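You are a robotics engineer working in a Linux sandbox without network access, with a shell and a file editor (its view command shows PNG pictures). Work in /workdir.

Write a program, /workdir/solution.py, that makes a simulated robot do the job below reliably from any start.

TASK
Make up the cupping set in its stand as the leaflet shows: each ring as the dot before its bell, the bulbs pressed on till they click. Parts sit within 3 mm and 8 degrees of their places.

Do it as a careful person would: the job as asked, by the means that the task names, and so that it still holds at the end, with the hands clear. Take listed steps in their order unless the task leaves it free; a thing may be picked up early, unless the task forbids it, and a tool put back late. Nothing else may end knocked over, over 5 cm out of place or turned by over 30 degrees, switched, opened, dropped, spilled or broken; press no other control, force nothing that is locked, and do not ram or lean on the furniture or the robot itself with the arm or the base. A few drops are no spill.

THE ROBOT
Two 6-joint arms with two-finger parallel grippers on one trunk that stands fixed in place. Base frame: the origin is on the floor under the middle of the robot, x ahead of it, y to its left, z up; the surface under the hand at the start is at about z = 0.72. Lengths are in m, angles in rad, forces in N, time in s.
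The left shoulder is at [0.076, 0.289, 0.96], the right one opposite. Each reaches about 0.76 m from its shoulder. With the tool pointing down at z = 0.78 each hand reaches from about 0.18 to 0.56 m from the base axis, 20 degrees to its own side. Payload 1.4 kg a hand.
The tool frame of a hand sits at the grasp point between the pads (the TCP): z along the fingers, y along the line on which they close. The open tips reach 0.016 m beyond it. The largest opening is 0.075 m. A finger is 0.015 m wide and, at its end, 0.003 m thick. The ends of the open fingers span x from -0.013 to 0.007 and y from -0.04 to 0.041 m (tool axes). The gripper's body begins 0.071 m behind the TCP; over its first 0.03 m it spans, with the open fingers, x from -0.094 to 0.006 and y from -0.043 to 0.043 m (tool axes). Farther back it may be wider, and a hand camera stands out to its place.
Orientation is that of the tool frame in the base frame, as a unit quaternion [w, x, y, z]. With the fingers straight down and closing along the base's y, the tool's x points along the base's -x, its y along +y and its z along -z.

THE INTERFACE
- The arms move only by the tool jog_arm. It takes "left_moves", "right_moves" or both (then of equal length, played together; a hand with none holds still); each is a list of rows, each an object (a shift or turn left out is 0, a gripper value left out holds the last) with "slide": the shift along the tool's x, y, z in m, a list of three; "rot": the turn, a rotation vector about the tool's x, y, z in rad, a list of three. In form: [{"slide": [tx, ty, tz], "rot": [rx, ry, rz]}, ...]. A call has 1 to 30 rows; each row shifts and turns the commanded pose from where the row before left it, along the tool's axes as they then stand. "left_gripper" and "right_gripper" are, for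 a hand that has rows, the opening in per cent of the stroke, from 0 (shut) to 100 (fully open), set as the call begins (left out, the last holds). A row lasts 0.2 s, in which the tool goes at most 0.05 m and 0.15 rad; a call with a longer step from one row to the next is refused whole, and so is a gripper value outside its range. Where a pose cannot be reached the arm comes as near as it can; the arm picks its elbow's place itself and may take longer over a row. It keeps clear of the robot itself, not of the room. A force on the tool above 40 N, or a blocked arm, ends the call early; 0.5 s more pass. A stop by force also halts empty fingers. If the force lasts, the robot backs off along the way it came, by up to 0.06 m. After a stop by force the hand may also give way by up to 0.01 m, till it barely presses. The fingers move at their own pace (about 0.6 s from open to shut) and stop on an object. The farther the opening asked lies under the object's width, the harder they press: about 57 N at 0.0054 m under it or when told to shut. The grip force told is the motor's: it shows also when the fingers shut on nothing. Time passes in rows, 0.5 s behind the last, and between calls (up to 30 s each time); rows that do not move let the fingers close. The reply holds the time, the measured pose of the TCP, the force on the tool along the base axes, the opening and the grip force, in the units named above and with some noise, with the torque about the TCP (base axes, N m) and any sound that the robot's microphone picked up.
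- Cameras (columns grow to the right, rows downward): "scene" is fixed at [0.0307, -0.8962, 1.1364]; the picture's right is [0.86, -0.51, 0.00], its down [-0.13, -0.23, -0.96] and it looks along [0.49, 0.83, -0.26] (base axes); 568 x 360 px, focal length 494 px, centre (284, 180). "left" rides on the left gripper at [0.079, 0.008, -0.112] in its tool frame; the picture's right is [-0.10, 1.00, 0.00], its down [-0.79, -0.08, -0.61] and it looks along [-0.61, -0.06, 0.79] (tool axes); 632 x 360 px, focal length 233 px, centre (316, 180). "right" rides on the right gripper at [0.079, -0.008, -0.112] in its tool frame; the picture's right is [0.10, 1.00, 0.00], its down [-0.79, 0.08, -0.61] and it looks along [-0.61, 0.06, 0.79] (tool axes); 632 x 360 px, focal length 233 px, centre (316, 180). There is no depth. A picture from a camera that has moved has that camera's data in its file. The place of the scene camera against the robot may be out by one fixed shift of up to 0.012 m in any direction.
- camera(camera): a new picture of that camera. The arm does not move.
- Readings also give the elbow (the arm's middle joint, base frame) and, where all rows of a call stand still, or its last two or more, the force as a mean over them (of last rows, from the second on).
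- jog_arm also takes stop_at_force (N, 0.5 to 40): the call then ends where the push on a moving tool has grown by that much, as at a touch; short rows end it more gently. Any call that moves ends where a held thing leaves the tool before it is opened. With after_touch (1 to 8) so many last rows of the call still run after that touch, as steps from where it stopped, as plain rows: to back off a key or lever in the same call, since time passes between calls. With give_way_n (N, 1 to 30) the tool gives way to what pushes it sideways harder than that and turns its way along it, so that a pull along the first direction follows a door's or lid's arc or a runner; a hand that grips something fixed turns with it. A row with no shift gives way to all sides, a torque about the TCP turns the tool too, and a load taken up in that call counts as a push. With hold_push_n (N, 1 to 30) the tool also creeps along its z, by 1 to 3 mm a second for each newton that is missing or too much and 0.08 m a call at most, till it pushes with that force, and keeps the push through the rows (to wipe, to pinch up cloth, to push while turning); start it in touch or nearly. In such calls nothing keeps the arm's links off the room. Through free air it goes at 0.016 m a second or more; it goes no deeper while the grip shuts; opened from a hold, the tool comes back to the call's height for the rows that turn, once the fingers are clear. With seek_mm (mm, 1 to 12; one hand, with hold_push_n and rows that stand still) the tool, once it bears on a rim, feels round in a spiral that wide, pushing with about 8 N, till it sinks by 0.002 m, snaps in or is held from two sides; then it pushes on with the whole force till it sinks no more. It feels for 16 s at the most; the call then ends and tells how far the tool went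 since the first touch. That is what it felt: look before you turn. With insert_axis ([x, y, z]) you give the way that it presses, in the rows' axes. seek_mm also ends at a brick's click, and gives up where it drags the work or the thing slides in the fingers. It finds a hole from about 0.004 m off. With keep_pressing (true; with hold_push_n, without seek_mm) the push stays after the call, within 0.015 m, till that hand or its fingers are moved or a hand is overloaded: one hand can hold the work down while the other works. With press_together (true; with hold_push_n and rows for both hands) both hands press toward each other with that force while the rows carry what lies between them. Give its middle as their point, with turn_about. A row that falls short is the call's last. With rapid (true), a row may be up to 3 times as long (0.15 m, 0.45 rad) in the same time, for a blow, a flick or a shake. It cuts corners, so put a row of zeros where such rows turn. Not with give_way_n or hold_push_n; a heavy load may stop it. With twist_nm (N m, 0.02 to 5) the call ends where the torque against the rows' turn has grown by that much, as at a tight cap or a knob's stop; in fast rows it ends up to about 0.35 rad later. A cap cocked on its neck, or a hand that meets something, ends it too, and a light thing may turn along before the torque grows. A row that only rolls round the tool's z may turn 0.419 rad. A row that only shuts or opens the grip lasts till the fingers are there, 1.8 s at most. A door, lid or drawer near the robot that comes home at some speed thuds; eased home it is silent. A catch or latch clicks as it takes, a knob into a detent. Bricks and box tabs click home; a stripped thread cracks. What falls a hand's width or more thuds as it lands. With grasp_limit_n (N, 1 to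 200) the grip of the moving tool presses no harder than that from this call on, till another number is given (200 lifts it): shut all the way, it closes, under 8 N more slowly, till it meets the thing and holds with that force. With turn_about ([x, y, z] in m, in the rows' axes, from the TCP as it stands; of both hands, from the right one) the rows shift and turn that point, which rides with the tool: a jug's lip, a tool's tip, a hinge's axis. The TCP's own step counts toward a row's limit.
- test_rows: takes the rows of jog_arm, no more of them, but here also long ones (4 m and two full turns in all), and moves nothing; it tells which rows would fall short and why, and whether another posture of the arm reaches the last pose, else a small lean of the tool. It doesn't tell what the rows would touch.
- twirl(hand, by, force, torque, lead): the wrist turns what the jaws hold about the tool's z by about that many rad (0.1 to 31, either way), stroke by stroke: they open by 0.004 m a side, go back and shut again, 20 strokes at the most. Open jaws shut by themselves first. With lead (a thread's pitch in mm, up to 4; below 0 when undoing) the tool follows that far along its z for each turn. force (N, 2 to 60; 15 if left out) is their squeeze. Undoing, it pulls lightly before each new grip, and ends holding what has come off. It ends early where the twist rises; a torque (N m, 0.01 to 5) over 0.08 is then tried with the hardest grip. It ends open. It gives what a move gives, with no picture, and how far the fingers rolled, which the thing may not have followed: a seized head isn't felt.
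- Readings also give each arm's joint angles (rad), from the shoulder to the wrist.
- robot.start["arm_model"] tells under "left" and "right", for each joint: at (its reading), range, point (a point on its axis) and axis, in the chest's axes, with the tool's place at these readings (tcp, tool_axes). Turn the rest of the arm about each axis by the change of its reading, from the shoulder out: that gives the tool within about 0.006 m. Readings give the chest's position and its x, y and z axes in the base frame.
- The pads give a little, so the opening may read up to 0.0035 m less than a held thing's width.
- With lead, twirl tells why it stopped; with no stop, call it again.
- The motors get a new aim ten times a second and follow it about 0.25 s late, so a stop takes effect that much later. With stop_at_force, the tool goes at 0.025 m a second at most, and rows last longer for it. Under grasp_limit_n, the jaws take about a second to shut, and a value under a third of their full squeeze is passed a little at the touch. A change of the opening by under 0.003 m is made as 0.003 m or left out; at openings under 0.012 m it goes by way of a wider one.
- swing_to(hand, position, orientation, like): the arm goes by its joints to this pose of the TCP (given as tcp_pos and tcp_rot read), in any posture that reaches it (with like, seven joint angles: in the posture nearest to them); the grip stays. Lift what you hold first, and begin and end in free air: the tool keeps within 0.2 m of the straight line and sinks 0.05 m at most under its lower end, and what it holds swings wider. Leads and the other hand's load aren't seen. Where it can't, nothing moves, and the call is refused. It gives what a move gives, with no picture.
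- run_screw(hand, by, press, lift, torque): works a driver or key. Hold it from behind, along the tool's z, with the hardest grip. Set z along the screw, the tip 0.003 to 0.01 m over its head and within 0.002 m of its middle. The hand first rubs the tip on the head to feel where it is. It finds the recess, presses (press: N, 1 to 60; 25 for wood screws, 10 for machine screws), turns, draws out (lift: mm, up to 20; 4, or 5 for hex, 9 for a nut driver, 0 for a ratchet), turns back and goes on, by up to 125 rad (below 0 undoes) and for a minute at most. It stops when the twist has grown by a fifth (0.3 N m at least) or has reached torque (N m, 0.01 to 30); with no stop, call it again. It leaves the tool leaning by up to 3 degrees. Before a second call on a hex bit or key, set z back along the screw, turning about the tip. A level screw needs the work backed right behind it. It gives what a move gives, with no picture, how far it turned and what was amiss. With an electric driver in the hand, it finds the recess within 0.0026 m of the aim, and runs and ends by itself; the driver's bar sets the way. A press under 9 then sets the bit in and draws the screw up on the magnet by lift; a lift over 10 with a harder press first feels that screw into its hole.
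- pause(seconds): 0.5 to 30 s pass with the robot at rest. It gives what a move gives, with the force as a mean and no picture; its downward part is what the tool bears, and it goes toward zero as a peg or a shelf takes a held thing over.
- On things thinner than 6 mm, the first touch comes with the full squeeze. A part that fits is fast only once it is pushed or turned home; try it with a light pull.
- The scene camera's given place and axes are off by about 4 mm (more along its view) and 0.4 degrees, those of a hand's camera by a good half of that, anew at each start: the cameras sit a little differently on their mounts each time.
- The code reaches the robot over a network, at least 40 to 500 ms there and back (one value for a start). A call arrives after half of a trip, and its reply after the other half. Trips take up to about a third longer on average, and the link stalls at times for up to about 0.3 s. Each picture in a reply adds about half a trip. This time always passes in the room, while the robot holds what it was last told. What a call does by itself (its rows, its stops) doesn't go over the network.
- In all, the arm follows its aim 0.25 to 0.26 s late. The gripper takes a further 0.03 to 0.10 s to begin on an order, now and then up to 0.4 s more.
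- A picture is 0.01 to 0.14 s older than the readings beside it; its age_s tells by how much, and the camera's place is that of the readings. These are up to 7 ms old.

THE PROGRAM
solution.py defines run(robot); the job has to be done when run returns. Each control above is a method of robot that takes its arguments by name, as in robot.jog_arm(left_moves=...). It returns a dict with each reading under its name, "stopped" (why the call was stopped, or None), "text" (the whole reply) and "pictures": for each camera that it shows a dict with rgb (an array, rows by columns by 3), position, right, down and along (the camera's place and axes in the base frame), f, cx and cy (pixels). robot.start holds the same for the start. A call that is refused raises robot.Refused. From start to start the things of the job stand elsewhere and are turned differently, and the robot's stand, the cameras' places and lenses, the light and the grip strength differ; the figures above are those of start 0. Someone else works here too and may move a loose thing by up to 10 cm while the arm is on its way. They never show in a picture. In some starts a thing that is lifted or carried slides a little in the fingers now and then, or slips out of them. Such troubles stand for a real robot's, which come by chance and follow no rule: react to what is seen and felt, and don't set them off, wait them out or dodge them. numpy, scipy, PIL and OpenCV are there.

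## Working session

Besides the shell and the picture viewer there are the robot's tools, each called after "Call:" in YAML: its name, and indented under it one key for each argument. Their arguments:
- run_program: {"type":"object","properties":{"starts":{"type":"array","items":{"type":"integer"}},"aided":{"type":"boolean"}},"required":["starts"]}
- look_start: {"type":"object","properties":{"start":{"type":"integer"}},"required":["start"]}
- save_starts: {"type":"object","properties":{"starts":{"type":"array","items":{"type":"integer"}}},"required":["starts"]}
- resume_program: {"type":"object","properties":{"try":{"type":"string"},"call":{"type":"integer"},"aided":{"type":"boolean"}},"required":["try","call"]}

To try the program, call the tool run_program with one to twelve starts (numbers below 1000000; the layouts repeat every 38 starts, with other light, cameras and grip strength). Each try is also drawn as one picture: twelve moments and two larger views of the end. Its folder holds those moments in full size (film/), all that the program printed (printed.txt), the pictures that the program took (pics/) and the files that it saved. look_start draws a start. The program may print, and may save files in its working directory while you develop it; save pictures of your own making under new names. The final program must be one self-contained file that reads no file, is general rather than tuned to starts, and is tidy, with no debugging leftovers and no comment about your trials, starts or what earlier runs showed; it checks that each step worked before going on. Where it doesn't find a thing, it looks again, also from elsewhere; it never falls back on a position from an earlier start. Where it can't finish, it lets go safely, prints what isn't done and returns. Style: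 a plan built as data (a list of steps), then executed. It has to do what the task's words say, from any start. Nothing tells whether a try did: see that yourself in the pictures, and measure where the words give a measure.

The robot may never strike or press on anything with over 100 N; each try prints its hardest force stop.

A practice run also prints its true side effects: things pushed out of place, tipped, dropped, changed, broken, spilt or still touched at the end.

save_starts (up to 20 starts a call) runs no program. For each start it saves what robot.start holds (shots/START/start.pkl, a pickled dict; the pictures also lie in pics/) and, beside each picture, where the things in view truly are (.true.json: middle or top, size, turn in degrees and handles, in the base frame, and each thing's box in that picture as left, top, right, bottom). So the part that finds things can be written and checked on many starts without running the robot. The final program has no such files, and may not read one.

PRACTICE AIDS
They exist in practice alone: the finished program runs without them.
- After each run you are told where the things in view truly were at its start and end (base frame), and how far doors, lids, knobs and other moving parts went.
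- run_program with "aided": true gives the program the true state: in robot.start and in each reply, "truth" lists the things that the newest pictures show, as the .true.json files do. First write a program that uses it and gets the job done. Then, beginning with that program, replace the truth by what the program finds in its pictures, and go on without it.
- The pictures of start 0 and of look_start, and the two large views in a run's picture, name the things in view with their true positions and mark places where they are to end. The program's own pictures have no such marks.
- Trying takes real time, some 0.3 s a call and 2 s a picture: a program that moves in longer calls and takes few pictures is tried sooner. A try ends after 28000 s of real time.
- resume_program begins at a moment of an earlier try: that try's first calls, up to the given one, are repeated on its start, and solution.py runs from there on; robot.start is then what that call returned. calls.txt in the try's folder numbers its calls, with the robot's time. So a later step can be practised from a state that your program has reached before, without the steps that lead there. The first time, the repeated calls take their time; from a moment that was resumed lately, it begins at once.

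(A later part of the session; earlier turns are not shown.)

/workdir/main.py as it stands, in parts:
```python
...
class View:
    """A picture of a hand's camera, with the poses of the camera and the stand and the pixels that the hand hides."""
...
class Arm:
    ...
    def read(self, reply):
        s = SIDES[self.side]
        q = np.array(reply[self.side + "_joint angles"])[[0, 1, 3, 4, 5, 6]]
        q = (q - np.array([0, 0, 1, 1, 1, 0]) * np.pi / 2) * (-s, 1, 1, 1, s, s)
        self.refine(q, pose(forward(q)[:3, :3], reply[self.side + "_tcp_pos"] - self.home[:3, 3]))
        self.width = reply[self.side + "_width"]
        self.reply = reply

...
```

```bash
cd /workdir && cat src/e_arm.py src/f_plan.py
```

```text
# ---------------------------------------------------------------- an arm and where it truly is

SIDES = {"left": 1, "right": -1}
MOUNTS = {"left": from_twist((.07941, .00773, -.11245, -.4967, -.54725, 1.60191)),
          "right": from_twist((.07934, -.00782, -.11152, -.53367, -.48385, 1.41544))}

# The faults of an arm: shift and turn of its base, joint offsets, shift and turn of the camera on
# the hand, sag per torque and play of each joint, and how far it falls short when stretched.
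# Their usual values and their spreads:
FAULT_USUAL = np.r_[np.zeros(18), 0, .0005, .0005, .008, .024, 0, .0019, .0002, .0002, .0002, .0005, .0004, 0]
FAULT_SPREAD = np.r_[.05, .05, .008, .015, .02, .08, 1e-4, .015, .015, .045, .03, .05, [.0025] * 3, [.003] * 3,
                     1e-5, .0004, .0007, .001, .004, 1e-5, .0004, .0003, .0003, .0003, .0005, .0005, .1]
SHORTFALL = np.array([0, -.55, 1, -.5, 0, 0])
PLAY_WIDTH = .002
FLEX = np.diag(np.repeat([.003, .015], 3) ** 2)  # what a push on the hand adds to the covariance of its pose


def stretch(q):
    return np.maximum(0, -.72 - q[..., 2:3])


def unmodelled(q):
    """The covariance of what the faults leave unexplained of the camera's pose."""
    return np.diag(np.repeat([.00045 + .005 * stretch(q)[0], .0008 + .008 * stretch(q)[0]], 3) ** 2)


class Setback(Exception):
    """Something went otherwise than planned, so the robot has to look again."""


class Arm:
    """Moves one arm, and learns from pictures of the stand how its readings differ from the truth."""

    def __init__(self, robot, side):
        self.robot, self.side = robot, side
        self.home = pose(p=(.06, .3 * SIDES[side], .96))
        self.base = None  # the chain's base in the world frame, once the stand has been found
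        self.faults, self.doubt = FAULT_USUAL.copy(), np.diag(FAULT_SPREAD ** 2)
        self.sightings = []
        self.last_fix = None
        self.hand_eye = MOUNTS[side]  # the camera in the frame of the fingers
        self.play, self.lead, self.q = np.zeros(6), np.zeros(6), None
        self.white = None
        self.read(robot.start)
        self.command = forward(self.q)
        self.clicked = False

    def read(self, reply):
        s = SIDES[self.side]
        q = np.array(reply[self.side + "_joint angles"])[[0, 1, 3, 4, 5, 6]]
        q = (q - np.array([0, 0, 1, 1, 1, 0]) * np.pi / 2) * (-s, 1, 1, 1, s, s)
        self.refine(q, pose(forward(q)[:3, :3], reply[self.side + "_tcp_pos"] - self.home[:3, 3]))
        self.width = reply[self.side + "_width"]
        self.reply = reply

    def refine(self, q, reading):
        """Takes the joint angles near `q` that give this reading of the tool's pose."""
        for _ in range(2):
            J = jacobian(q)
            q = q + np.linalg.solve(J.T @ J + 1e-5 * np.eye(6), J.T @ difference(reading, forward(q)))
        if self.q is not None:
            self.play = np.clip(self.play + (q - self.q) / PLAY_WIDTH, -1, 1)
        self.q = q

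    # -- the model

    def camera_by_model(self, faults, q, play, torques):
        true_q = q + faults[6:12] + faults[18:24] * torques - faults[24:30] * play + faults[30] * stretch(q) * SHORTFALL
        return self.base @ from_twist(faults[:6]) @ forward(true_q) @ from_twist(faults[12:18]) @ MOUNTS[self.side]

    def fix(self, q):
        """What the last picture showed beyond the model; it fades with the distance from there."""
        if self.last_fix is None:
            return np.eye(4)
        return from_twist(self.last_fix[1] * np.exp(-(norm(q - self.last_fix[0]) / .4) ** 2))

    def camera(self):
        return self.camera_by_model(self.faults, self.q, self.play, weight_torques(self.q)) @ self.fix(self.q)

    def tool(self):
        return self.camera() @ inv(self.hand_eye)

    def tool_at(self, q):
        return self.camera_by_model(self.faults, q, 0, weight_torques(q)) @ inv(self.hand_eye)

    def joints_for(self, tools):
        """The joint readings at which the fingers truly have these poses; NaN where out of reach."""
        flange = self.hand_eye @ inv(from_twist(self.faults[12:18]) @ MOUNTS[self.side])
        true_q = backward(inv(self.base @ from_twist(self.faults[:6])) @ tools @ flange)
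        q = true_q - self.faults[6:12] - self.faults[18:24] * weight_torques(true_q)
        return q - self.faults[30] / (1 - self.faults[30]) * stretch(q) * SHORTFALL

    def slack(self, q):
        """How far the joints stay from their ends and the elbow from being stretched."""
        both = np.stack([q, q + self.faults[6:12]])
        room = np.minimum(both - LOW, HIGH - both).min((0, -1))
        return np.nan_to_num(np.minimum(room, (both[..., 2].min(0) + 1.1) / 2), nan=-1)

    def misfits(self, faults, sightings):
        q, play, torques, seen = (np.array([s[k] for s in sightings]) for k in range(4))
        T = inv(seen) @ self.camera_by_model(faults, q, play, torques)
        return np.hstack([T[:, :3, 3], Rotation.from_matrix(T[:, :3, :3]).as_rotvec()])

    def slopes(self, sightings):
        now = self.misfits(self.faults, sightings)
        changed = [self.misfits(self.faults + 1e-6 * e, sightings) for e in np.eye(len(self.faults))]
        return now, np.moveaxis(np.array(changed) - now, 0, -1) / 1e-6

    def learn(self):
        for _ in range(2):
            misfit, J = self.slopes(self.sightings)
            W = np.array([s[4] for s in self.sightings])
            W = W / (1 + np.einsum("ni,nij,nj->n", misfit, W, misfit) / 30)[:, None, None] if _ else W
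            H = np.einsum("nia,nij,njb->ab", J, W, J) + np.diag(FAULT_SPREAD ** -2)
            pull = np.einsum("nia,nij,nj->a", J, W, misfit) + (self.faults - FAULT_USUAL) / FAULT_SPREAD ** 2
            self.doubt = inv(H)
            self.faults = self.faults - self.doubt @ pull

    def picture(self, stand):
        picture = self.robot.camera(camera=self.side)["pictures"][self.side]
        axes = Rotation.from_matrix(np.array([picture[k] for k in ("right", "down", "along")]).T).as_matrix()
        given = pose(axes, picture["position"])
        self.refine(self.q, inv(self.home) @ given @ inv(MOUNTS[self.side]))
        view = View(picture, self.hand_eye, stand)
        for piece in hand_outline(self.width):
            view.paint(view.hidden, piece, 4)
        view.camera = given if self.base is None else self.camera()
        return view

    def find_stand(self, view):
        """Looks for the stand all over the first picture, and so places the arm in the world."""
        given, spread = view.camera, np.diag(np.repeat([.03, .06], 3) ** 2)
        guesses = stand_candidates(view, (.53, 0), np.arange(-20, 21, 5) * DEG, np.arange(-.1, .11, .05))
        seen = max((track_stand(view, guess, spread, (14, 10, 7, 4, 2, 2)) for guess in guesses), key=lambda s: s.fitting)
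        if not seen.good() or seen.fitting < 150:
            return False
        offset = seen.camera @ inv(given)
        level = turn(2, np.arctan2(offset[1, 0], offset[0, 0]))
        self.base = pose(level, (seen.camera[:3, 3] - level @ given[:3, 3]) * (1, 1, 0)) @ self.home
        self.take_sighting(view, seen, spread, None)
        return True

    def locate(self, view, hidden, touching):
        """Corrects the view's poses, and the arm's model, by the edges of the stand and the board in it.

        Where they aren't as expected, either the stand has slid or the model is worse than thought."""
        state = (self.q, self.play, weight_torques(self.q))
        guess = self.camera_by_model(self.faults, *state)
        J = self.slopes([state + (guess,)])[1][0]
        usual = J @ self.doubt @ J.T + unmodelled(self.q) + FLEX * touching
        explanations = []
        for penalty, spread, slide in ((0, usual, 1e-6), (10, usual, .008), (15, 25 * usual, 1e-6)):
            blur = 1.5 * view.f * ((np.sqrt(np.trace(spread[:3, :3])) + slide) / .25 + np.sqrt(np.trace(spread[3:, 3:])))
            seen = track_stand(view, guess, spread, [r for r in (14, 10, 7, 5) if r < blur] + [3, 2], hidden, slide=slide)
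            change = to_twist(inv(guess) @ seen.camera)
            score = seen.fitting - change @ np.linalg.solve(spread, change) / 2 - penalty
            explanations.append((score * seen.good(), seen))
            if touching or score > seen.in_sight * .9 - 10:
                break
        seen = max(explanations, key=lambda e: e[0])[1]
        self.last_fix = None
        if seen.good() and touching:
            self.last_fix = self.q, to_twist(inv(guess) @ seen.camera)
        elif seen.good():
            self.take_sighting(view, seen, usual, hidden)
        view.camera = self.camera()
        return seen

    def take_sighting(self, view, seen, spread, hidden):
        seen = track_stand(view, seen.camera, 400 * spread, (2,), hidden, seen.stand)
        weight = inv(inv(seen.information + 1e-6 * inv(spread)) + unmodelled(self.q))
        self.sightings = self.sightings[:10] + self.sightings[10:][-50:]
        self.sightings.append((self.q, self.play, weight_torques(self.q), seen.camera, weight))
        self.learn()
        self.last_fix = self.q, unmodelled(self.q) @ weight @ to_twist(inv(self.camera()) @ seen.camera)
        view.camera, view.stand = self.camera(), seen.stand

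    # -- moves

    def jog(self, commands, step=.045, opening=None, rest=0, **options):
        """Leads the commanded pose through these poses. Returns whether it got there."""
        rows = []
        for goal in commands:
            v = to_twist(inv(self.command) @ goal)
            count = int(max(norm(v[:3]) / step, norm(v[3:]) / min(.14, 4 * step))) + 1
            path = [self.command @ from_twist(v * k / count) for k in range(count + 1)]
            moves = [to_twist(inv(a) @ b) for a, b in zip(path, path[1:])]
            rows += [{"slide": m[:3].tolist(), "rot": m[3:].tolist()} for m in moves]
            self.command = goal
        rows += [{"slide": [0, 0, 0]}] * rest
        if opening is not None:
            options[self.side + "_gripper"] = float(np.clip(opening / FULL_OPENING, 0, 1) * 100)
        for first in range(0, len(rows), 30):
            self.read(self.robot.jog_arm(**{self.side + "_moves": rows[first:first + 30]}, **options))
            self.clicked |= "click" in self.reply["text"]
            if self.reply["stopped"] or "out of reach" in self.reply["text"]:
                self.command, self.lead = forward(self.q), np.zeros(6)
                if self.reply["stopped"]:
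                    raise Setback(self.reply["stopped"])
                return False
        return True

    def travel(self, path, **options):
        """Moves through these joint angles."""
        self.lead = np.zeros(6)
        return self.jog(forward(path[1:]), **options)

    def aim_for(self, goal):
        q = self.q + self.joints_for(goal) - self.joints_for(self.tool())
        if np.isnan(q).any():
            raise Setback("a pose is out of reach")
        return q

    def led(self, q):
        T = forward(q)
        return moved(T, T[:3, 3], self.lead)

    def edge_to(self, goal, gain=.6, **options):
        """A short straight move of the fingers to a true pose. It learns by how much the arm trails."""
        q = self.aim_for(goal)
        self.jog([self.led(q)], **options)
        limit = np.repeat([.012, .04], 3)
        self.lead = np.clip(self.lead + gain * difference(forward(q), forward(self.q)), -limit, limit)

    def miss(self, goal, point=np.zeros(3)):
        """How far a point that rides with the fingers is from where this pose has it."""
        return carry(goal, point[None])[0] - carry(self.tool(), point[None])[0]

    def settle(self, goal, sideways, upright, point=np.zeros(3), tries=5):
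        for _ in range(tries):
            miss = self.miss(goal, point)
            if norm(miss[:2]) < sideways and abs(miss[2]) < upright:
                break
            self.edge_to(goal)

    def leaning(self, q, force, point=np.zeros(3)):
        """The joint command under which the soft arm stays at q and presses straight down at a point of the hand."""
        push = -force * UP
        frames = chain(q)
        at = carry(frames[-1], point[None])[..., 0, :]
        torques = np.stack([np.sum(np.cross(at - F[..., :3, 3], push) * F[..., :3, a], -1)
                            for F, a in zip(frames, JOINT_AXES)], -1)
        return q + torques * (1 / STIFFNESS + self.faults[18:24])
# ---------------------------------------------------------------- room for the hand

DISH, DISH_Z = (-.16, .08, .345, .6), TABLE_Z + .055
SOCKET, SOCKET_Z = (.101, .123, .179, .201), BOARD_Z + .012
PEGS = (-.123, -.101, -.225, .225)  # a row of low pegs on the board


def box_distance(box, top, p):
    gaps = np.stack([np.maximum(box[0] - p[..., 0], p[..., 0] - box[1]),
                     np.maximum(box[2] - p[..., 1], p[..., 1] - box[3]), p[..., 2] - top], -1)
    return norm(np.maximum(gaps, 0)) + np.minimum(gaps.max(-1), 0)


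class World:
    def __init__(self):
        self.stand = np.eye(4)
        self.parts = []

    def but(self, *parts):
        """A copy without these parts."""
        world = copy.copy(self)
        world.parts = [p for p in self.parts if p.pose is not None and p not in parts]
        return world

    def where(self, place):
        return self.stand @ place.pose if place.depth else place.pose

    def floor_distance(self, points):
        return np.minimum.reduce([points[..., 2] - TABLE_Z, box_distance(BOARD, BOARD_Z, points),
                                  box_distance(SOCKET, SOCKET_Z, points),
                                  box_distance(STAND, STAND_Z, in_frame(self.stand, points))])

    def thing_distance(self, points):
        gaps = np.minimum((points - LEAFLET_FOOT) @ LEAFLET_FACE, box_distance(DISH, DISH_Z, points))
        for part in self.but().parts:
            near = np.all(abs(points - part.middle()) < .085, -1)
            gaps[near] = np.minimum(gaps[near], part.shape.distance(part.pose, points[near]))
        return gaps

    def room(self, tools, balls):
        """The least gap between the balls of a hand at these poses and anything else.

        The heights of the table, board and stand are known so well that the fingertips may come nearer to them."""
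        points, radii = carry(tools, balls[0]), balls[1]
        floor = self.floor_distance(points) - radii
        floor = np.where(radii < .005, floor * 4, floor)
        return np.minimum(floor, self.thing_distance(points) - radii).min(-1)


# ---------------------------------------------------------------- choosing how to take a part

SPINS = pose(turn(2, np.arange(0, 360, 7.5) * DEG))
TILTS = np.arange(-105, 106, 5) * DEG
DEPTHS = (.004, .007, .009, .011, .0125)  # of the grip along the fingers, beyond the TCP
FINGER_GAP = .006
LIFT = .035
HARDEST_PUSH = 32
AWKWARD = 3.5  # from this cost on, a detour is looked for


@dataclass(eq=False)
class Hold:
    """A way to hold a part: the pose of the fingers and the point between them in its frame, and their opening."""
    tool: np.ndarray
    grip: np.ndarray
    width: float
    cost: float


@dataclass(eq=False)
class Place:
    """Where a part's foot is to go: on the ground, or `depth` into or onto something on the stand, in its frame."""
    pose: np.ndarray
    depth: float = 0.0
    clicks: bool = False


@dataclass(eq=False)
class Transfer:
    part: Part
    place: Place
    arm: Arm
    hold: Hold
    take: np.ndarray  # poses of the fingers
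    leave: np.ndarray
    cost: float


@functools.cache
def holds_of(shape):
    holds = []
    for height, radius, dislike in shape.grips:
        grip, width = UP * height / 1000, 2 * radius / 1000
        points, radii = hand_balls(width + .003)
        for tilt in TILTS:
            tools = tool_pose(grip, 0, tilt) @ pose(p=-np.outer(DEPTHS, UP))
            free = (shape.distance(np.eye(4), carry(tools, points)) - radii).min(1) > .0007
            holds += [Hold(tools[k], grip, width, dislike + 60 * DEPTHS[k]) for k in np.flatnonzero(free)]
    return holds


def reach(world, arm, P, holds, wanted=None, pressing=False):
    """For each hold of a part at P, the best pose of the fingers and what it costs (inf: none)."""
    tools = P @ SPINS @ np.array([h.tool for h in holds])[:, None]
    costs = np.full(tools.shape[:2], np.inf)
    which = np.nonzero((tools[..., 2, 2] < -.1) & (True if wanted is None else wanted[:, None]))
    q = arm.joints_for(tools[which])
    slack = arm.slack(q)
    which, q, slack = tuple(w[slack > .02] for w in which), q[slack > .02], slack[slack > .02]
    slack = np.minimum(slack, arm.slack(arm.joints_for(shifted(tools[which], UP * LIFT))) + .01)
    if pressing:
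        slack = np.minimum(slack, arm.slack(arm.leaning(q, HARDEST_PUSH)) + .01)
    widths, room = np.array([h.width for h in holds])[which[0]], np.ones(len(q))
    for width, rise in itertools.product(set(widths), (0, .015, LIFT)):
        chosen = (widths == width) & (slack > .02) & (room > .002)
        balls = hand_balls(min(width + 2 * FINGER_GAP, FULL_OPENING))
        room[chosen] = np.minimum(room[chosen], world.room(shifted(tools[which][chosen], UP * rise), balls))
    lean = np.arccos(-tools[which][:, 2, 2])
    cost = (np.maximum(0, 1 - room / .012) ** 2 * 3 + np.maximum(0, 1 - slack / .15) ** 2 * 2
            + lean ** 2 + .3 * q[:, 4] ** 2 + .1 * q[:, 5] ** 2 + 4 * np.maximum(0, -.6 - q[:, 2]))
    costs[which] = np.where((slack > .02) & (room > .002), cost, np.inf)
    best = np.arange(len(holds)), np.argmin(costs, 1)
    return tools[best], costs[best]


def transfers(world, arms, part, places):
    """The best way to bring the part to each of the places in one go."""
    holds, world = holds_of(part.shape), world.but(part)
    options = [[] for _ in places]
    for arm in arms:
        takes, take_costs = reach(world, arm, part.pose, holds)
        for place, found in zip(places, options):
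            leaves, costs = reach(world, arm, world.where(place), holds, np.isfinite(take_costs), place.clicks)
            costs = costs + take_costs + [h.cost for h in holds]
            k = np.argmin(costs)
            found.append(Transfer(part, place, arm, holds[k], takes[k], leaves[k], costs[k]))
    return [min(found, key=lambda t: t.cost) for found in options]


def free_places(world, shape, R, near, count):
    """Some flat and roomy places on the ground for a part turned by R."""
    spots = level_grid((-.24, .07, -.22, .221), .02).reshape(-1, 3)
    spots[:, 2] = ground(spots, world.stand)
    around = spots[:, None] + (.035 if R[2, 2] < .9 else shape.radius + .008) * circle(12)
    flat = np.all(ground(around, world.stand) == spots[:, 2:], 1) & (spots[:, 2] < STAND_Z)
    flat &= ~inside(PEGS, around).any(1)
    lifted = spots + .02 * UP
    room = np.minimum(world.thing_distance(lifted), box_distance(STAND, 1, in_frame(world.stand, lifted)))
    costs = np.where(flat & (room > shape.radius + .02), norm(spots - near) - 4 * np.minimum(room, .07), np.inf)
    places = []
    while len(places) < count and np.isfinite(costs.min()):
        spot = spots[np.argmin(costs)]
        places.append(Place(resting_pose(shape, spot, R, world.stand)))
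        costs[norm(spots - spot) < .08] = np.inf
    return places


def detour(world, later, arms, part, place):
    """The best way to a place by way of the ground: its first leg, and the cost of both.

    The second leg is made in the world as it is `later`."""
    stops = free_places(world.but(part), part.shape, np.eye(3), part.middle(), 7)
    if part.pose[2, 2] < .5 and not part.shape.bore:
        for yaw in np.arange(0, 360, 60) * DEG:
            stops += free_places(world.but(part), part.shape, turn(2, yaw) @ part.pose[:3, :3], part.middle(), 3)
    best = None, np.inf
    for first in sorted(transfers(world, arms, part, stops), key=lambda t: t.cost):
        if first.cost + .5 < best[1]:
            cost = first.cost + transfers(later.but(part), arms, Part(part.shape, first.place.pose), [place])[0].cost
            best = min(best, (first, cost), key=lambda b: b[1])
    return best


def easier_move(world, arms, direct):
    """A move to make instead of an awkward one: the part by way of the ground, or a neighbour out of the way."""
    part, options = direct.part, [(direct, direct.cost - 1)]
    options.append(detour(world, world, arms, part, direct.place))
    for other in world.but(part).parts:
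        if not other.placed and norm(other.middle() - part.middle()) < .13:
            then = transfers(world.but(other), arms, part, [direct.place])[0].cost
            if then < direct.cost - 2:
                stops = free_places(world.but(other), other.shape, np.eye(3), other.middle(), 7)
                options += [(t, t.cost + then) for t in transfers(world, arms, other, stops)
                            if norm(t.place.pose[:3, 3] - part.middle()) > .1]
    return min(options, key=lambda o: o[1])[0]


def raised(arm, q, height):
    """Joint angles with the fingers near where q has them, but at least at this height."""
    T = arm.tool_at(q)
    outward = unit((T[:3, 3] - arm.base[:3, 3]) * (1, 1, 0))
    leans, pulls = (a.ravel() for a in np.meshgrid(np.arange(0, 50, 5) * DEG, np.arange(0, .08, .01)))
    turns = Rotation.from_rotvec(np.outer(leans, np.cross(outward, UP))).as_matrix()
    options = arm.joints_for(pose(turns @ T[:3, :3], T[:3, 3] + UP * max(0, height - T[2, 3]) - np.outer(pulls, outward)))
    costs = np.where(arm.slack(options) > .03, leans + 10 * pulls, np.inf)
    return options[np.argmin(costs)] if np.isfinite(costs.min()) else q


def joint_path(waypoints):
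    path = [waypoints[0]]
    for a, b in zip(waypoints, waypoints[1:]):
        path.extend(np.linspace(a, b, int(abs(b - a).max() / .06) + 2)[1:])


def route(world, arm, goal, balls):
    """Joint angles that lead from where the arm is to `goal`, no higher than the things between need."""
    best = None
    for height in (0, .80, .84, .87, .90, .93, .97):
        path = joint_path([arm.q, raised(arm, arm.q, height), raised(arm, goal, height), goal])
        tools = arm.tool_at(path)
        from_ends = np.minimum(norm(tools[:, :3, 3] - tools[0, :3, 3]), norm(tools[:, :3, 3] - tools[-1, :3, 3]))
        room = world.room(tools, balls)
        spare = (room - np.minimum(.02, min(room[0], room[-1]) - .002 + .25 * from_ends)).min()
        if best is None or spare > best[0]:
            best = spare, path
        if spare >= 0:
            break
    return best[1]


def viewpoint(world, arm, point, seen_from=(), lowest=0.0):
    """Joint angles from which the hand's camera sees the point well, and not as it did from `seen_from`."""
    outward = point - arm.base[:3, 3]
    grid = np.meshgrid(np.arange(-75, 76, 15) * DEG, np.arange(-25, 56, 8) * DEG, (.17, .2, .23, .26, .3, .34))
    sideways, tilts, distances = (a.ravel() for a in grid)
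    tools = tool_pose((0, 0, 0), np.arctan2(outward[1], outward[0]) + sideways, tilts)
    sight = tools[:, :3, :3] @ unit(np.array([-.33, 0, 1]))
    tools = shifted(tools, point - distances[:, None] * sight - tools[:, :3, :3] @ arm.hand_eye[:3, 3])
    q, balls = arm.joints_for(tools), hand_balls(FULL_OPENING)
    costs = 6 * distances + (np.arccos(-sight[:, 2]) - .35) ** 2 + .15 * sideways ** 2
    for place in seen_from:
        costs += 2 * np.maximum(0, 1 - angle_between(sight, point - place) / .6)
    usable = (arm.slack(q) > .05) & (carry(tools, balls[0])[..., 2].min(1) > lowest)
    usable[usable] = world.room(tools[usable], balls) > .02
    return q[usable][np.argmin(costs[usable])] if usable.any() else None
```

```bash
cd /workdir && cat src/g_job.py src/h_steps.py; cat dev.py v.py sim.py p1.py solution.py build.py dbg.py
```

```text
# ---------------------------------------------------------------- looking, taking and putting

SURVEYS = (((-.04, .03), (-.21, .09), (-.16, .27), (.02, .24), (.11, .17), (.11, .04)),  # for the left hand
           ((-.28, .04), (-.28, .22), (-.12, .13), (-.04, .32), (.08, .30), (.06, .09)))
ABOVE_ALL = .87
# Shifts in mm, away from the camera and across its view, by which a hole is felt for.
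TRIES = np.array([(0, 0), (0, 0), (2, 0), (-2, 0), (0, 1.8), (0, -1.8), (4, 0), (-4, 0)]) / 1000


def note(*words):
    pass


def nearest_spin(P, hold, tool):
    """The pose of the fingers on a part at P, in this hold, that is turned least from `tool`."""
    tools = P @ pose(turn(2, np.arange(0, 360, .25) * DEG)) @ hold
    return tools[np.argmax(np.einsum("nij,ij->n", tools[:, :3, :3], tool[:3, :3]))]


class Worker:
    def __init__(self, robot):
        self.world = World()
        self.arms = [Arm(robot, side) for side in SIDES]
        self.arm = self.arms[0]  # the one at work; the other is parked
        self.held = self.in_hand = None
        for arm in self.arms:
            arm.travel(joint_path([arm.q, self.rest(arm)]))

    # -- getting about

    @staticmethod
    def rest(arm):
        return backward(tool_pose((.22, .11 * SIDES[arm.side], .01), 0, .15))

    def go(self, q, **options):
        arm = self.arm
        points, radii = hand_balls(max(arm.width, options.get("opening", 0)))
        if self.held:
            own, own_radii = self.held.shape.balls()
            points, radii = np.vstack([points, carry(self.in_hand, own)]), np.r_[radii, own_radii]
        path = joint_path([arm.q, q]) if arm.base is None else route(self.world.but(self.held), arm, q, (points, radii))
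        arm.travel(path, rest=1, **options)

    def use(self, arm):
        if arm is not self.arm:
            self.go(self.rest(self.arm))
            self.arm = arm

    def lift(self, height):
        self.arm.lead = np.zeros(6)
        q = raised(self.arm, self.arm.q, self.arm.tool()[2, 3] + height)
        self.arm.jog([forward(q)], step=.012, rest=1)

    # -- looking

    def look(self, touching=False):
        arm, world = self.arm, self.world
        view = arm.picture(world.stand)
        if arm.base is None and not arm.find_stand(view):
            return None
        if self.held:
            self.held.pose = arm.tool() @ self.in_hand
        hidden = view.hidden.copy()
        for part in world.but().parts:
            for skin in part.shape.skins:
                view.paint(hidden, carry(part.pose, skin), 4)
        seen = arm.locate(view, hidden, touching)
        for part in world.parts:
            if part.placed:
                part.pose = view.stand @ inv(world.stand) @ part.pose
        world.stand = view.stand
        white = board_colour(view)
        if white is not None:
            arm.white = white if arm.white is None else .8 * arm.white + .2 * white
        sort_colours(view, arm.white if arm.white is not None else (240, 222, 190))
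        note("look", view, seen, touching)
        return view

    def get_bearings(self):
        """Finds the stand with the arm at work, from one of several places."""
        s = SIDES[self.arm.side]
        for x, y, heading, tilt in ((.32, -.2, -.2, .4), (.3, -.22, -.5, .45), (.36, -.15, -.1, .5), (.3, -.1, -.3, .3)):
            self.go(backward(tool_pose((x, y * s, .01), heading * s, tilt)), opening=0)
            view = self.look()
            if view:
                return view
        raise Setback("the stand can't be seen")

    def survey(self, points):
        """Pictures of these points and of their mirror images, each by the hand on its side."""
        views = []
        for arm in sorted(self.arms, key=lambda a: a is not self.arm):
            self.use(arm)
            fingers, first = [], arm.base is None
            if first:
                views.append(self.get_bearings())
            for k, (x, y) in enumerate(points):
                point = np.array([x, y * SIDES[arm.side], BOARD_Z])
                q = viewpoint(self.world, arm, point, [v.camera[:3, 3] for v in views[-1:]], ABOVE_ALL)
                if q is not None:
                    self.go(q, opening=FULL_OPENING if first and k < 3 else 0)
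                    views.append(self.look())
                    fingers += [(views[-1], arm.width)] * (arm.width > .07)
            if first and fingers:
                arm.hand_eye = fit_fingers(fingers, MOUNTS[arm.side])
        return views

    def take_stock(self):
        """Finds all loose parts anew. Returns the pictures."""
        placed = [part for part in self.world.parts if part.placed]
        loose_parts = [part for part in self.world.parts if not part.placed]
        views = []
        for points in SURVEYS:
            views += self.survey(points)
            for part in loose_parts:
                part.pose = None
            find_parts(loose_parts, placed, views)
            note("stock", loose_parts)
            if all(part.pose is not None for part in loose_parts):
                break
        return views

    def refit(self, part, views):
        """Follows a loose part in new pictures."""
        sights = [masked(view, part, self.world.parts) for view in views]
        P, _, fitting, in_sight = fit_resting(part.shape, part.pose, sights, (.006, .005, .004, .003, .002, .0015))
        clear, share = clarity(part.shape, P, sights)
        note("refit", part, P, fitting, in_sight, (clear, share))
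        if share > .3 and (clear + fitting / (in_sight + 5)) / 2 < CLEAR:
            raise Setback(f"the {part.shape.name} isn't where it was")
        part.pose = P

    def look_in_hand(self, grip, slide):
        """Sees how the part sits between the fingers, in which it may have slid down or turned."""
        arm, shape = self.arm, self.held.shape
        view = copy.copy(self.look())
        view.camera, view.in_hand = arm.hand_eye, True
        down, pivot = -arm.tool()[2, :3] * (1, 0, 1), np.array([0, 1, 0])
        lever = self.in_hand[:3, :3] @ (UP * shape.height / 2 - grip)
        slips = slide * np.array([np.r_[down, 0, 0, 0], 12 * np.r_[np.cross(pivot, lever), pivot]])
        spread = np.diag(np.array([.0006, .0002, .0006, .015, .015, .015]) ** 2) + slips.T @ slips
        self.in_hand, _, fitting, in_sight = fit_part(shape, self.in_hand, [(view, view.hidden)], inv(spread),
                                                      (.004, .003, .002, .0015))
        self.held.pose = arm.tool() @ self.in_hand
        note("held", self.held, self.held.pose, fitting, in_sight, clarity(shape, self.in_hand, [(view, view.hidden)]))

    def shows_at(self, part, P):
        """Whether a new picture shows the part at this pose."""
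        part.pose = P
        sights = [masked(self.look(), part, self.world.parts)]
        found, _, fitting, in_sight = fit_part(part.shape, P, sights, loose(.003, .1), (.004, .003, .002, .0015))
        note("placed", part, found, fitting, in_sight, clarity(part.shape, found, sights))
        return True

    # -- taking

    def take(self, transfer):
        part, hold, tool = transfer.part, transfer.hold, transfer.take
        self.use(transfer.arm)
        arm, planned, views = self.arm, part.pose, []
        self.go(raised(arm, arm.joints_for(tool), tool[2, 3] + .08), opening=FULL_OPENING)
        for heights in ((LIFT,), (.02, .004), ()):
            views.append(self.look())
            self.refit(part, views[-1:] if part.shape is BULB else views)
            if norm(part.pose[:3, 3] - planned[:3, 3]) > .008 and len(views) == 1:
                return False
            tool = nearest_spin(part.pose, hold.tool, tool)
            for height in heights:
                arm.edge_to(shifted(tool, UP * height), step=.012, opening=min(hold.width + 2 * FINGER_GAP, FULL_OPENING))
        arm.settle(tool, .0012, .0015)
        arm.jog([], opening=0, rest=5, grasp_limit_n=part.shape.squeeze)
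        P = inv(arm.tool()) @ part.pose
        note("shut", arm.width, hold.width, arm.reply[arm.side + "_grip_force"], P)
        if not -.002 < hold.width - arm.width < part.shape.give:
            raise Setback(f"the fingers missed the {part.shape.name}")
        self.held, self.in_hand = part, shifted(P, carry(P, hold.grip[None])[0] * (0, -1, 0))
        self.look_in_hand(hold.grip, 0)
        self.lift(LIFT)
        self.look_in_hand(hold.grip, .003)
        return True

    # -- putting

    def lower(self, goal):
        """Lowers the held part till it bears on something. Returns how far it then is over its place."""
        arm, foot = self.arm, self.in_hand[:3, 3]
        left = aim = -arm.miss(goal(0), foot)[2]
        while aim > -.003 and left - aim < .006:
            aim = max(min(left - .009, aim - .003), -.003)
            arm.edge_to(goal(aim), 0, step=.002, rest=1)
            left = -arm.miss(goal(0), foot)[2]
            note("  down", aim, arm.miss(goal(0), foot) * 1000)
        self.look(touching=True)
        note("  bears", arm.miss(goal(0), foot) * 1000)
        return -arm.miss(goal(0), foot)[2]

    def press(self, goal):
        """Presses the held part down, ever harder, till it clicks. Returns whether it did."""
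        arm, foot = self.arm, self.in_hand[:3, 3]
        q = arm.aim_for(goal(0))
        for force in range(4, HARDEST_PUSH + 1, 4):
            if arm.clicked:
                break
            arm.jog([arm.led(arm.leaning(q, force, foot))], step=.005, rest=1)
            note("  press", force, arm.miss(goal(0), foot) * 1000, np.array(arm.reply[arm.side + "_contact_force"]), difference(goal(0), arm.tool())[3:] / DEG)
        arm.jog([arm.led(q)], step=.008, rest=1)
        return arm.clicked

    def put(self, transfer):
        arm, part, place = self.arm, self.held, transfer.place
        shift = np.zeros(3)

        def goal(height):
            return shifted(nearest_spin(self.world.where(place), inv(self.in_hand), transfer.leave), UP * height + shift)

        self.go(raised(arm, arm.joints_for(goal(0)), goal(place.depth + .03)[2, 3]), step=.035)
        self.look_in_hand(transfer.hold.grip, .003)
        arm.edge_to(goal(place.depth + .016), step=.008)
        arm.clicked, stuck = False, place.depth
        for away, across in TRIES:
            sideways = unit(arm.tool()[:3, 1] * (1, 1, 0))
            shift = away * np.cross(sideways, UP) + across * sideways
            arm.edge_to(goal(stuck + .009), step=.005)
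            self.look_in_hand(transfer.hold.grip, .002)
            arm.edge_to(goal(stuck + .005), step=.005)
            arm.settle(goal(stuck + .004), .0008, .003, self.in_hand[:3, 3], 3)
            note("  hover", arm.miss(goal(stuck), self.in_hand[:3, 3]) * 1000)
            stuck = self.lower(goal)
            if self.press(goal) if place.clicks else stuck < .0035 or not place.depth:
                break
            stuck = min(stuck, place.depth)
            arm.edge_to(goal(stuck + .012), 0, step=.005)
        else:
            raise Setback(f"the {part.shape.name} doesn't go in")
        arm.jog([], opening=min(transfer.hold.width + 2 * FINGER_GAP, FULL_OPENING), rest=3)
        self.held, part.placed, part.pose = None, place.depth > 0, self.world.where(place)
        self.lift(LIFT)
        if not self.shows_at(part, self.world.where(place)):
            part.placed = False
            raise Setback(f"the {part.shape.name} isn't where it was put")
        self.lift(.025)

    def carry_out(self, transfer):
        note("=====", transfer)
        if self.take(transfer):
            self.put(transfer)

    def let_go(self):
        """Frees the hand after a setback: what it still holds is set down on the ground."""
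        arm, part = self.arm, self.held
        if part and arm.width > .008:
            self.lift(.03)
            hold = Hold(inv(self.in_hand), UP * part.shape.height / 2, arm.width + .003, 0)
            options = []
            for place in free_places(self.world.but(part), part.shape, np.eye(3), part.middle(), 8):
                (leave,), (cost,) = reach(self.world.but(part), arm, place.pose, [hold])
                options.append(Transfer(part, place, arm, hold, None, leave, cost))
            self.put(min(options, key=lambda t: t.cost))
        else:
            self.held = None
            arm.jog([], opening=min(arm.width + .012, FULL_OPENING), rest=3)
            self.lift(.06)


# ---------------------------------------------------------------- the plan

RING_HEIGHT, BULB_HEIGHT = .042, .051  # over the bell's foot


@dataclass(eq=False)
class Step:
    """Put a part of this shape in this place. The steps of one stage may be taken in any order."""
    stage: int
    name: str
    shape: Shape
    place: Place
    part: Part = None  # once it is done


def ring_order(views):
    """For each seat, the ring that has the colour of its dot."""
    scores = np.zeros((4, 4))
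    for view, (i, y), (k, ring) in itertools.product(views, enumerate(SEAT_Y), enumerate(RINGS)):
        pixels = view.project(carry(view.stand, (DOT_X, y, STAND_Z) + .002 * circle(6)))
        scores[i, k] += np.mean(view.sample(evidence(view, ring.look), pixels) * view.open_at(pixels))
    return [RINGS[k] for k in linear_sum_assignment(-scores)[1]]


def make_plan(rings):
    def on_stand(x, y, z, depth, clicks=False):
        return Place(pose(p=(x, y, z)), depth, clicks)

    plan = [Step(1, "the oil bottle in its hole", BOTTLE, on_stand(*BOTTLE_HOLE[:2], STAND_Z - .016, .016)),
            Step(2, "the mushroom in its hole", MUSHROOM, on_stand(*MUSHROOM_HOLE[:2], STAND_Z - .015, .015))]
    seat = STAND_Z - SEAT_DEPTH
    for bell, ring, y in zip(BELLS, rings, SEAT_Y):
        plan += [Step(3, f"the {bell.name} in its seat", bell, on_stand(SEAT_X, y, seat, SEAT_DEPTH)),
                 Step(4, f"the {ring.name} on the {bell.name}", ring,
                      on_stand(SEAT_X, y, seat + RING_HEIGHT, bell.height - RING_HEIGHT)),
                 Step(5, f"a bulb on the {bell.name}", BULB,
                      on_stand(SEAT_X, y, seat + BULB_HEIGHT, bell.height - BULB_HEIGHT, True))]
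    return sorted(plan, key=lambda step: step.stage)


def early_move(world, arms, plan):
    """A move to make first, if the bottle or the mushroom in their holes would bar the way to a later part."""
    later = world.but()
    for step in plan:
        part = next((p for p in later.parts if p.shape is step.shape and not p.placed), None)
        if step.part or not part:
            continue
        if step.stage > 1 and part.middle()[0] > STAND[0]:
            then = transfers(later, arms, part, [step.place])[0].cost
            if then > AWKWARD:
                first, cost = detour(world, later, arms, part, step.place)
                if cost < then - .5:
                    return first
        if step.stage < 3:
            later.parts = later.but(part).parts + [Part(part.shape, world.where(step.place), True)]
    return None


def next_move(world, arms, steps):
    """The easiest of these steps, and the move that does it or makes it easier."""
    parts = [p for p in world.but().parts if not p.placed and any(p.shape is step.shape for step in steps)]
    options, costs = {}, np.full((len(parts), len(steps)), 1000.0)
    for i, part in enumerate(parts):
        fitting = [k for k, step in enumerate(steps) if step.shape is part.shape]
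        for k, transfer in zip(fitting, transfers(world, arms, part, [steps[k].place for k in fitting])):
            options[i, k], costs[i, k] = transfer, min(transfer.cost, 20)
    pairs = [pair for pair in zip(*linear_sum_assignment(costs)) if pair in options]
    if not pairs:
        raise Setback(f"the {steps[0].shape.name} can't be found")
    i, k = min(pairs, key=lambda pair: costs[pair])
    transfer = options[i, k] if costs[i, k] < AWKWARD else easier_move(world, arms, options[i, k])
    if not np.isfinite(transfer.cost):
        raise Setback(f"the {transfer.part.shape.name} can't be reached")
    return steps[k], transfer


def execute(worker, plan):
    world, arms, setbacks = worker.world, worker.arms, 0
    while setbacks < MOST_SETBACKS and not all(step.part for step in plan):
        stage = min(step.stage for step in plan if not step.part)
        try:
            step, transfer = None, early_move(world, arms, plan) if stage < 3 else None
            if transfer is None:
                step, transfer = next_move(world, arms, [s for s in plan if s.stage == stage and not s.part])
            worker.carry_out(transfer)
            if transfer.part.placed:
                step.part = transfer.part
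        except Setback as setback:
            print("setback:", setback)
            note("SETBACK", str(setback))
            setbacks += 1
            worker.let_go()
            worker.take_stock()


MOST_SETBACKS = 3


def run(robot):
    worker = Worker(robot)
    worker.world.parts = [Part(shape) for shape in [BOTTLE, MUSHROOM] + BELLS + RINGS + [BULB] * 4]
    plan = make_plan(ring_order(worker.take_stock()))
    execute(worker, plan)
    worker.go(worker.rest(worker.arm))
    for step in plan:
        if not step.part:
            print("not done:", step.name)
import pickle,time,numpy as np,cv2,traceback
np.set_printoptions(precision=1,suppress=True,linewidth=170)
class Logged:
    """records every call"""
    def __init__(s,r): s._r=r;s.start=r.start;s.Refused=r.Refused;s.n=0;s.t=0;s.truth=[];s.calls=[];s.views=[];s.f=open('out.txt','w');s.S=None;s.notes=[];s.stand=None;s.known={}
    def __getattr__(s,n):
        f=getattr(s._r,n)
        def g(**k):
            r=f(**k);s.n+=1;s.t=r.get('time',s.t)
            if n=='camera':
                s.truth=r.get('truth') or []
                for t in s.truth:
                    if t['name']=='cupping stand' and 'centre' in t:
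                        if s.S is None: s.S=np.array(t['centre'])*[1,1,0]
                        now=(tuple(t['centre']),t.get('yaw'))
                        if s.stand and now!=s.stand: s.say('  STAND truly',(t['centre']-s.S)[:2]*1000,t.get('yaw'))
                        s.stand=now
            else:
                extra=[l for l in r['text'].split('\n') if not l.startswith(('time','left_','right_','chest','left joints','right joints','truth','stops so far')) and l.strip()]
                if extra or r['stopped']: s.say('  call',r['stopped'] or ' | '.join(extra)[:200])
            s.calls.append((n,{a:b for a,b in k.items()},{a:b for a,b in r.items() if a not in('pictures','text')}));return r
        return g
    def say(s,*a): print('%d %.0fs'%(s.n,s.t),*a,file=s.f,flush=True)
    def save(s): pickle.dump((s.calls,s.views,s.notes,s.S),open('log.pkl','wb'))
def key_of(shape): return {'oil':'oil','mus':'jade','bul':'bulb'}.get(shape.name[:3]) or ('ring' if shape.bore else shape.name.split()[0]+' cupping')
def hook(M,R):
    init=M.Worker.__init__
    def init2(W,r): R.W=W;init(W,r)
    M.Worker.__init__=init2
    def against(part,P,truth=None):
        mid=P[:3,3]+P[:3,2]*part.shape.height/2
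        T=[t for t in truth or R.truth if key_of(part.shape) in t['name'] and 'centre' in t]
        s='at %s t%.0f'%((mid-(0,0,.72))*1000,M.angle_between(P[:3,2],M.UP)/M.DEG)
        if T and R.S is not None:
            t=min(T,key=lambda t:M.norm(t['centre']-R.S-mid));s+=' err %s true t%d'%((mid+R.S-t['centre'])*1000,t['tilt'])
        return s
    def note(kind,*a):
        W=R.W;arm=W.arm
        if kind=='look':
            v,seen,touching=a
            if R.views and M.norm(R.views[-1]['stand'][:2,3]-v.stand[:2,3])>.0001: R.say('  stand now',v.stand[:2,3]*1000,'%.1f'%(v.stand[1,0]*57.3))
            R.views.append(dict(n=R.n,h=arm.side,w=arm.width,q=arm.q.copy(),hand_eye=arm.hand_eye,C=v.camera,stand=v.stand,fitted=seen.good(),counts=(seen.fitting,seen.in_sight),touching=touching,white=arm.white,truth=R.truth,f=v.f,in_hand=W.in_hand if W.held else None,held=W.held.shape.name if W.held else None,parts=[(p.shape.name,p.pose,p.placed) for p in W.world.parts]))
            if not seen.good(): R.say('  stand not fitted',seen.fitting,seen.in_sight)
        elif kind=='stock':
            truth=[t for v in R.views[-14:] for t in v['truth']]
            for p in a[0]:
                if p.pose is None: R.say('  LOST',p.shape.name)
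                else: R.say('  stock',p.shape.name,against(p,p.pose,truth),'%.2f'%p.score)
        elif kind=='=====':
            t=a[0];l=lambda X:'%.0f/%.0f'%(np.arccos(-X[2,2])/M.DEG,t.arm.joints_for(X)[2]/M.DEG)
            R.say(kind,t.part.shape.name,t.arm.side,'grip %.0f'%(t.hold.grip[2]*1000),l(t.take),l(t.leave),'to',t.place.pose[:2,3]*1000,'cost %.1f cpu %.0f'%(t.cost,time.process_time()))
        elif a and isinstance(a[0],M.Part):
            R.notes.append((R.n,kind,a[0].shape.name,a[1],a[2:]))
            x=''
            if kind=='held': x='hand %s %s'%((W.in_hand[:3,3]+W.in_hand[:3,2]*a[0].shape.height/2)*1000,W.in_hand[:3,2]*57.3)
            R.say(kind,a[0].shape.name,against(a[0],a[1]),'%d/%d'%a[2:4],'%.2f %.1f'%a[4],x)
        else: R.say(kind,*[('%s %s'%(x[:3,3]*1000,x[:3,2]*57.3) if isinstance(x,np.ndarray) and x.shape==(4,4) else round(x,4) if isinstance(x,float) else x) for x in a])
    M.note=note
def run_logged(M,robot,run=None):
    R=Logged(robot);hook(M,R)
    try: (run or M.run)(R)
    except Exception: R.say(traceback.format_exc());print('CRASH')
    finally: R.say('END cpu %.0f'%time.process_time());R.save()
from dbg import *
import pickle,sys,glob,json
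np.set_printoptions(precision=1,suppress=True,linewidth=170)
SH={s.name:s for s in [BOTTLE,MUSHROOM,BULB]+BELLS+RINGS}
class Run:
    def __init__(s,d):
        s.d=glob.glob(f'/workdir/runs/{d}')[0];s.calls,V,s.notes=pickle.load(open(s.d+'/log.pkl','rb'));s.V={v['n']:v for v in V}
        files=sorted((f for f in glob.glob(s.d+'/pics/*.png') if '/000_' not in f),key=lambda f:int(f.split('/')[-1].split('_')[0]));s.F=dict(zip([i+1 for i,c in enumerate(s.calls) if c[0]=='camera'],files))
    def view(s,n):
        d=s.V[n];f=s.F[n];j=json.load(open(f[:-3]+'json'));raw=cv2.imread(f)[:,:,::-1].copy()
        v=View(dict(j,rgb=raw),d['hand_eye']);v.raw=raw
        for piece in hand_outline(d['w']): v.paint(v.hidden,piece,4)
        v.camera=d['C'];v.stand=d.get('stand',np.eye(4));sort_colours(v,d['white'] if d['white'] is not None else (240,222,190));v.d=d;return v
if __name__=='__main__':
    R=Run(sys.argv[1]);a,b=map(int,sys.argv[2:4]);ims=[];kinds=sys.argv[4].split(',') if len(sys.argv)>4 else None
    for n,kind,name,P,x in R.notes:
        if a<=n<=b and (not kinds or kind in kinds):
            m=max(k for k in R.V if k<=n);v=R.view(m);ims.append(crop(v,SH[name],P,size=300,text=f'{n} {kind} {name}',raw=v.raw))
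    sheet([ims[i:i+6] for i in range(0,len(ims),6)])
# offline stand-ins for planning tests
from main import *
def bend(a,b): return Rotation.from_rotvec(unit(np.cross(a,b))*angle_between(a,b)).as_matrix()
import json,pickle,time
np.set_printoptions(precision=3,suppress=True,linewidth=170)
def part_pose(t,shape,S):
    yaw,tilt=t['yaw']*DEG,t['tilt']*DEG
    a=np.array([np.sin(tilt)*np.cos(yaw+YAWOFF),np.sin(tilt)*np.sin(yaw+YAWOFF),np.cos(tilt)])
    return pose(bend(UP,a) if tilt else np.eye(3),np.array(t['centre'])-S-a*shape.height/2)
YAWOFF=np.pi
def layout(s):
    T={}
    for c in ['scene','left','right']:
        for t in json.load(open(f'shots/{s}/pics/000_{c}.true.json'))['things']:
            if 'centre' in t and 'yaw' in t: T[(t['name'],tuple(t['centre']))]=t
    return list(T.values())
def shape_of(n):
    if 'bell' in n: return [b for b in BELLS if b.name.split()[0]==n.split()[0]][0]
    return {'size ring':RINGS[0],'suction bulb':BULB,'glide oil bottle':BOTTLE,'jade mushroom':MUSHROOM}.get(n)
def stand_of(T):
    for t in T:
        if t['name']=='cupping stand': return np.array(t['centre'])*[1,1,0]
        if t['name']=='parts board': return np.array(t['centre'])*[1,1,0]-[.005,0,0]
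STANDS={2:(56,4),3:(56,4),4:(56,-11),5:(56,9),9:(51,-11),10:(51,-1),13:(56,-6),14:(56,-1),16:(56,-11),17:(51,-1),20:(56,4),21:(51,-6),24:(56,9),26:(56,-11),28:(51,-1),29:(51,-1),31:(56,4),32:(56,-1),33:(56,-6),34:(56,-6),37:(56,4)}
def stand_at(s): return np.r_[STANDS[s%38],0]/100 if s%38 in STANDS else stand_of(layout(s%38))
def setup(s):
    T=layout(s);S=stand_at(s);w=World()
    w.parts=[Part(shape_of(t['name']),part_pose(t,shape_of(t['name']),S)) for t in T if shape_of(t['name'])]
    class R: start=pickle.load(open(f'shots/{s}/start.pkl','rb'))
    arms=[Arm(R,h) for h in SIDES]
    for a in arms: a.base=shifted(a.home,-S)
    return w,arms,S
from sim import *
import sys
for s in map(int,sys.argv[1:]):
    w,arms,S=setup(s);out=[];t0=time.time()
    for p,r in zip([p for p in w.parts if p.shape.bore],RINGS): p.shape=r
    plan=make_plan(RINGS)
    for it in range(22):
        if all(x.part for x in plan): break
        stage=min(x.stage for x in plan if not x.part)
        try:
            step,t=None,early_move(w,arms,plan) if stage<3 else None
            if t is None: step,t=next_move(w,arms,[x for x in plan if x.stage==stage and not x.part])
        except Setback as e:
            out.append('!'+str(e));x=[x for x in plan if x.stage==stage and not x.part][0];x.part=1;continue
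        l=lambda X:np.arccos(-X[2,2])/DEG
        out.append('%s%s:%s%d,%d(%.1f)'%('' if t.place.depth else '>',t.part.shape.name[:3],t.arm.side[0],l(t.take),l(t.leave),t.cost))
        t.part.pose=w.where(t.place)
        if t.place.depth: t.part.placed=True;step.part=t.part
    print(s,len(w.parts),'%.0fs'%(time.time()-t0),' '.join(o for o in out if o[0] in '>!' or float(o.split('(')[1][:-1])>2.9),flush=True)
import sys; sys.path.insert(0,'/workdir')
import main,dev
def run(robot): dev.run_logged(main,robot)
import glob,sys
open('/workdir/main.py','w').write(''.join(open(f).read() for f in sorted(glob.glob('/workdir/src/*.py'))).rstrip('\n')+'\n')
from main import *
def crop(v,shape,P,hidden=None,size=260,others=(),text='',reach=.003,raw=None):
    mid=P[:3,3]+P[:3,2]*shape.height/2;sc=scale_at(v,mid)
    if not sc: return np.zeros((size,size,3),np.uint8)
    c=v.project(mid);r=sc*max(shape.height*.75,shape.radius*1.9);k=size/2/r
    M=np.array([[k,0,size/2-k*(c[0]-.5)-.5],[0,k,size/2-k*(c[1]-.5)-.5]])
    im=cv2.warpAffine(np.clip(v.rgb if raw is None else raw,0,255).astype(np.uint8)[:,:,::-1].copy(),M,(size,size),flags=cv2.INTER_CUBIC)
    to=lambda p:tuple((((p-c)*k+size/2-.5)*4).astype(int).tolist())
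    for Q in others:
        for p in outline(shape,v,Q)[1]: cv2.circle(im,to(p),3,(255,255,0),-1,cv2.LINE_AA,2)
    pts,px,n=outline(shape,v,P);ok=v.open_at(px,hidden)
    if ok.any():
        off,f=edge_offsets(shape,v,px[ok],n[ok],max(2,round(reach*sc)),sc)
        for p,nn,o,ff in zip(px[ok],n[ok],off,f):
            cv2.circle(im,to(p),3,(0,0,255),-1,cv2.LINE_AA,2)
            if ff: cv2.line(im,to(p),to(p+nn*o),(0,255,0),1,cv2.LINE_AA,2)
    cv2.putText(im,text,(2,12),0,.42,(0,0,0),2);cv2.putText(im,text,(2,12),0,.42,(255,255,255),1)
    return im
def sheet(rows,f='/workdir/tmp/a.png'):
    n=max(map(len,rows));z=rows[0][0]*0
    cv2.imwrite(f,np.vstack([np.hstack(list(r)+[z]*(n-len(r))) for r in rows]))
```

```bash
cd /workdir && python - <<'E'
import re
s=open('v.py').read()
s=s.replace("s.calls,V,s.notes=pickle","s.calls,V,s.notes,s.S=pickle").replace("v=View(dict(j,rgb=raw),d['hand_eye'])","v=View(dict(j,rgb=raw),d['hand_eye'],d['stand'])")
open('v.py','w').write(s)
E
python build.py && python -c "import main"; ls runs | tail -5; ls start0/pics
```

```text
013_start1
014_start0
015_start0
016_start0
017_start0
000_left.json
000_left.png
000_right.json
000_right.png
000_scene.json
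000_scene.png
```

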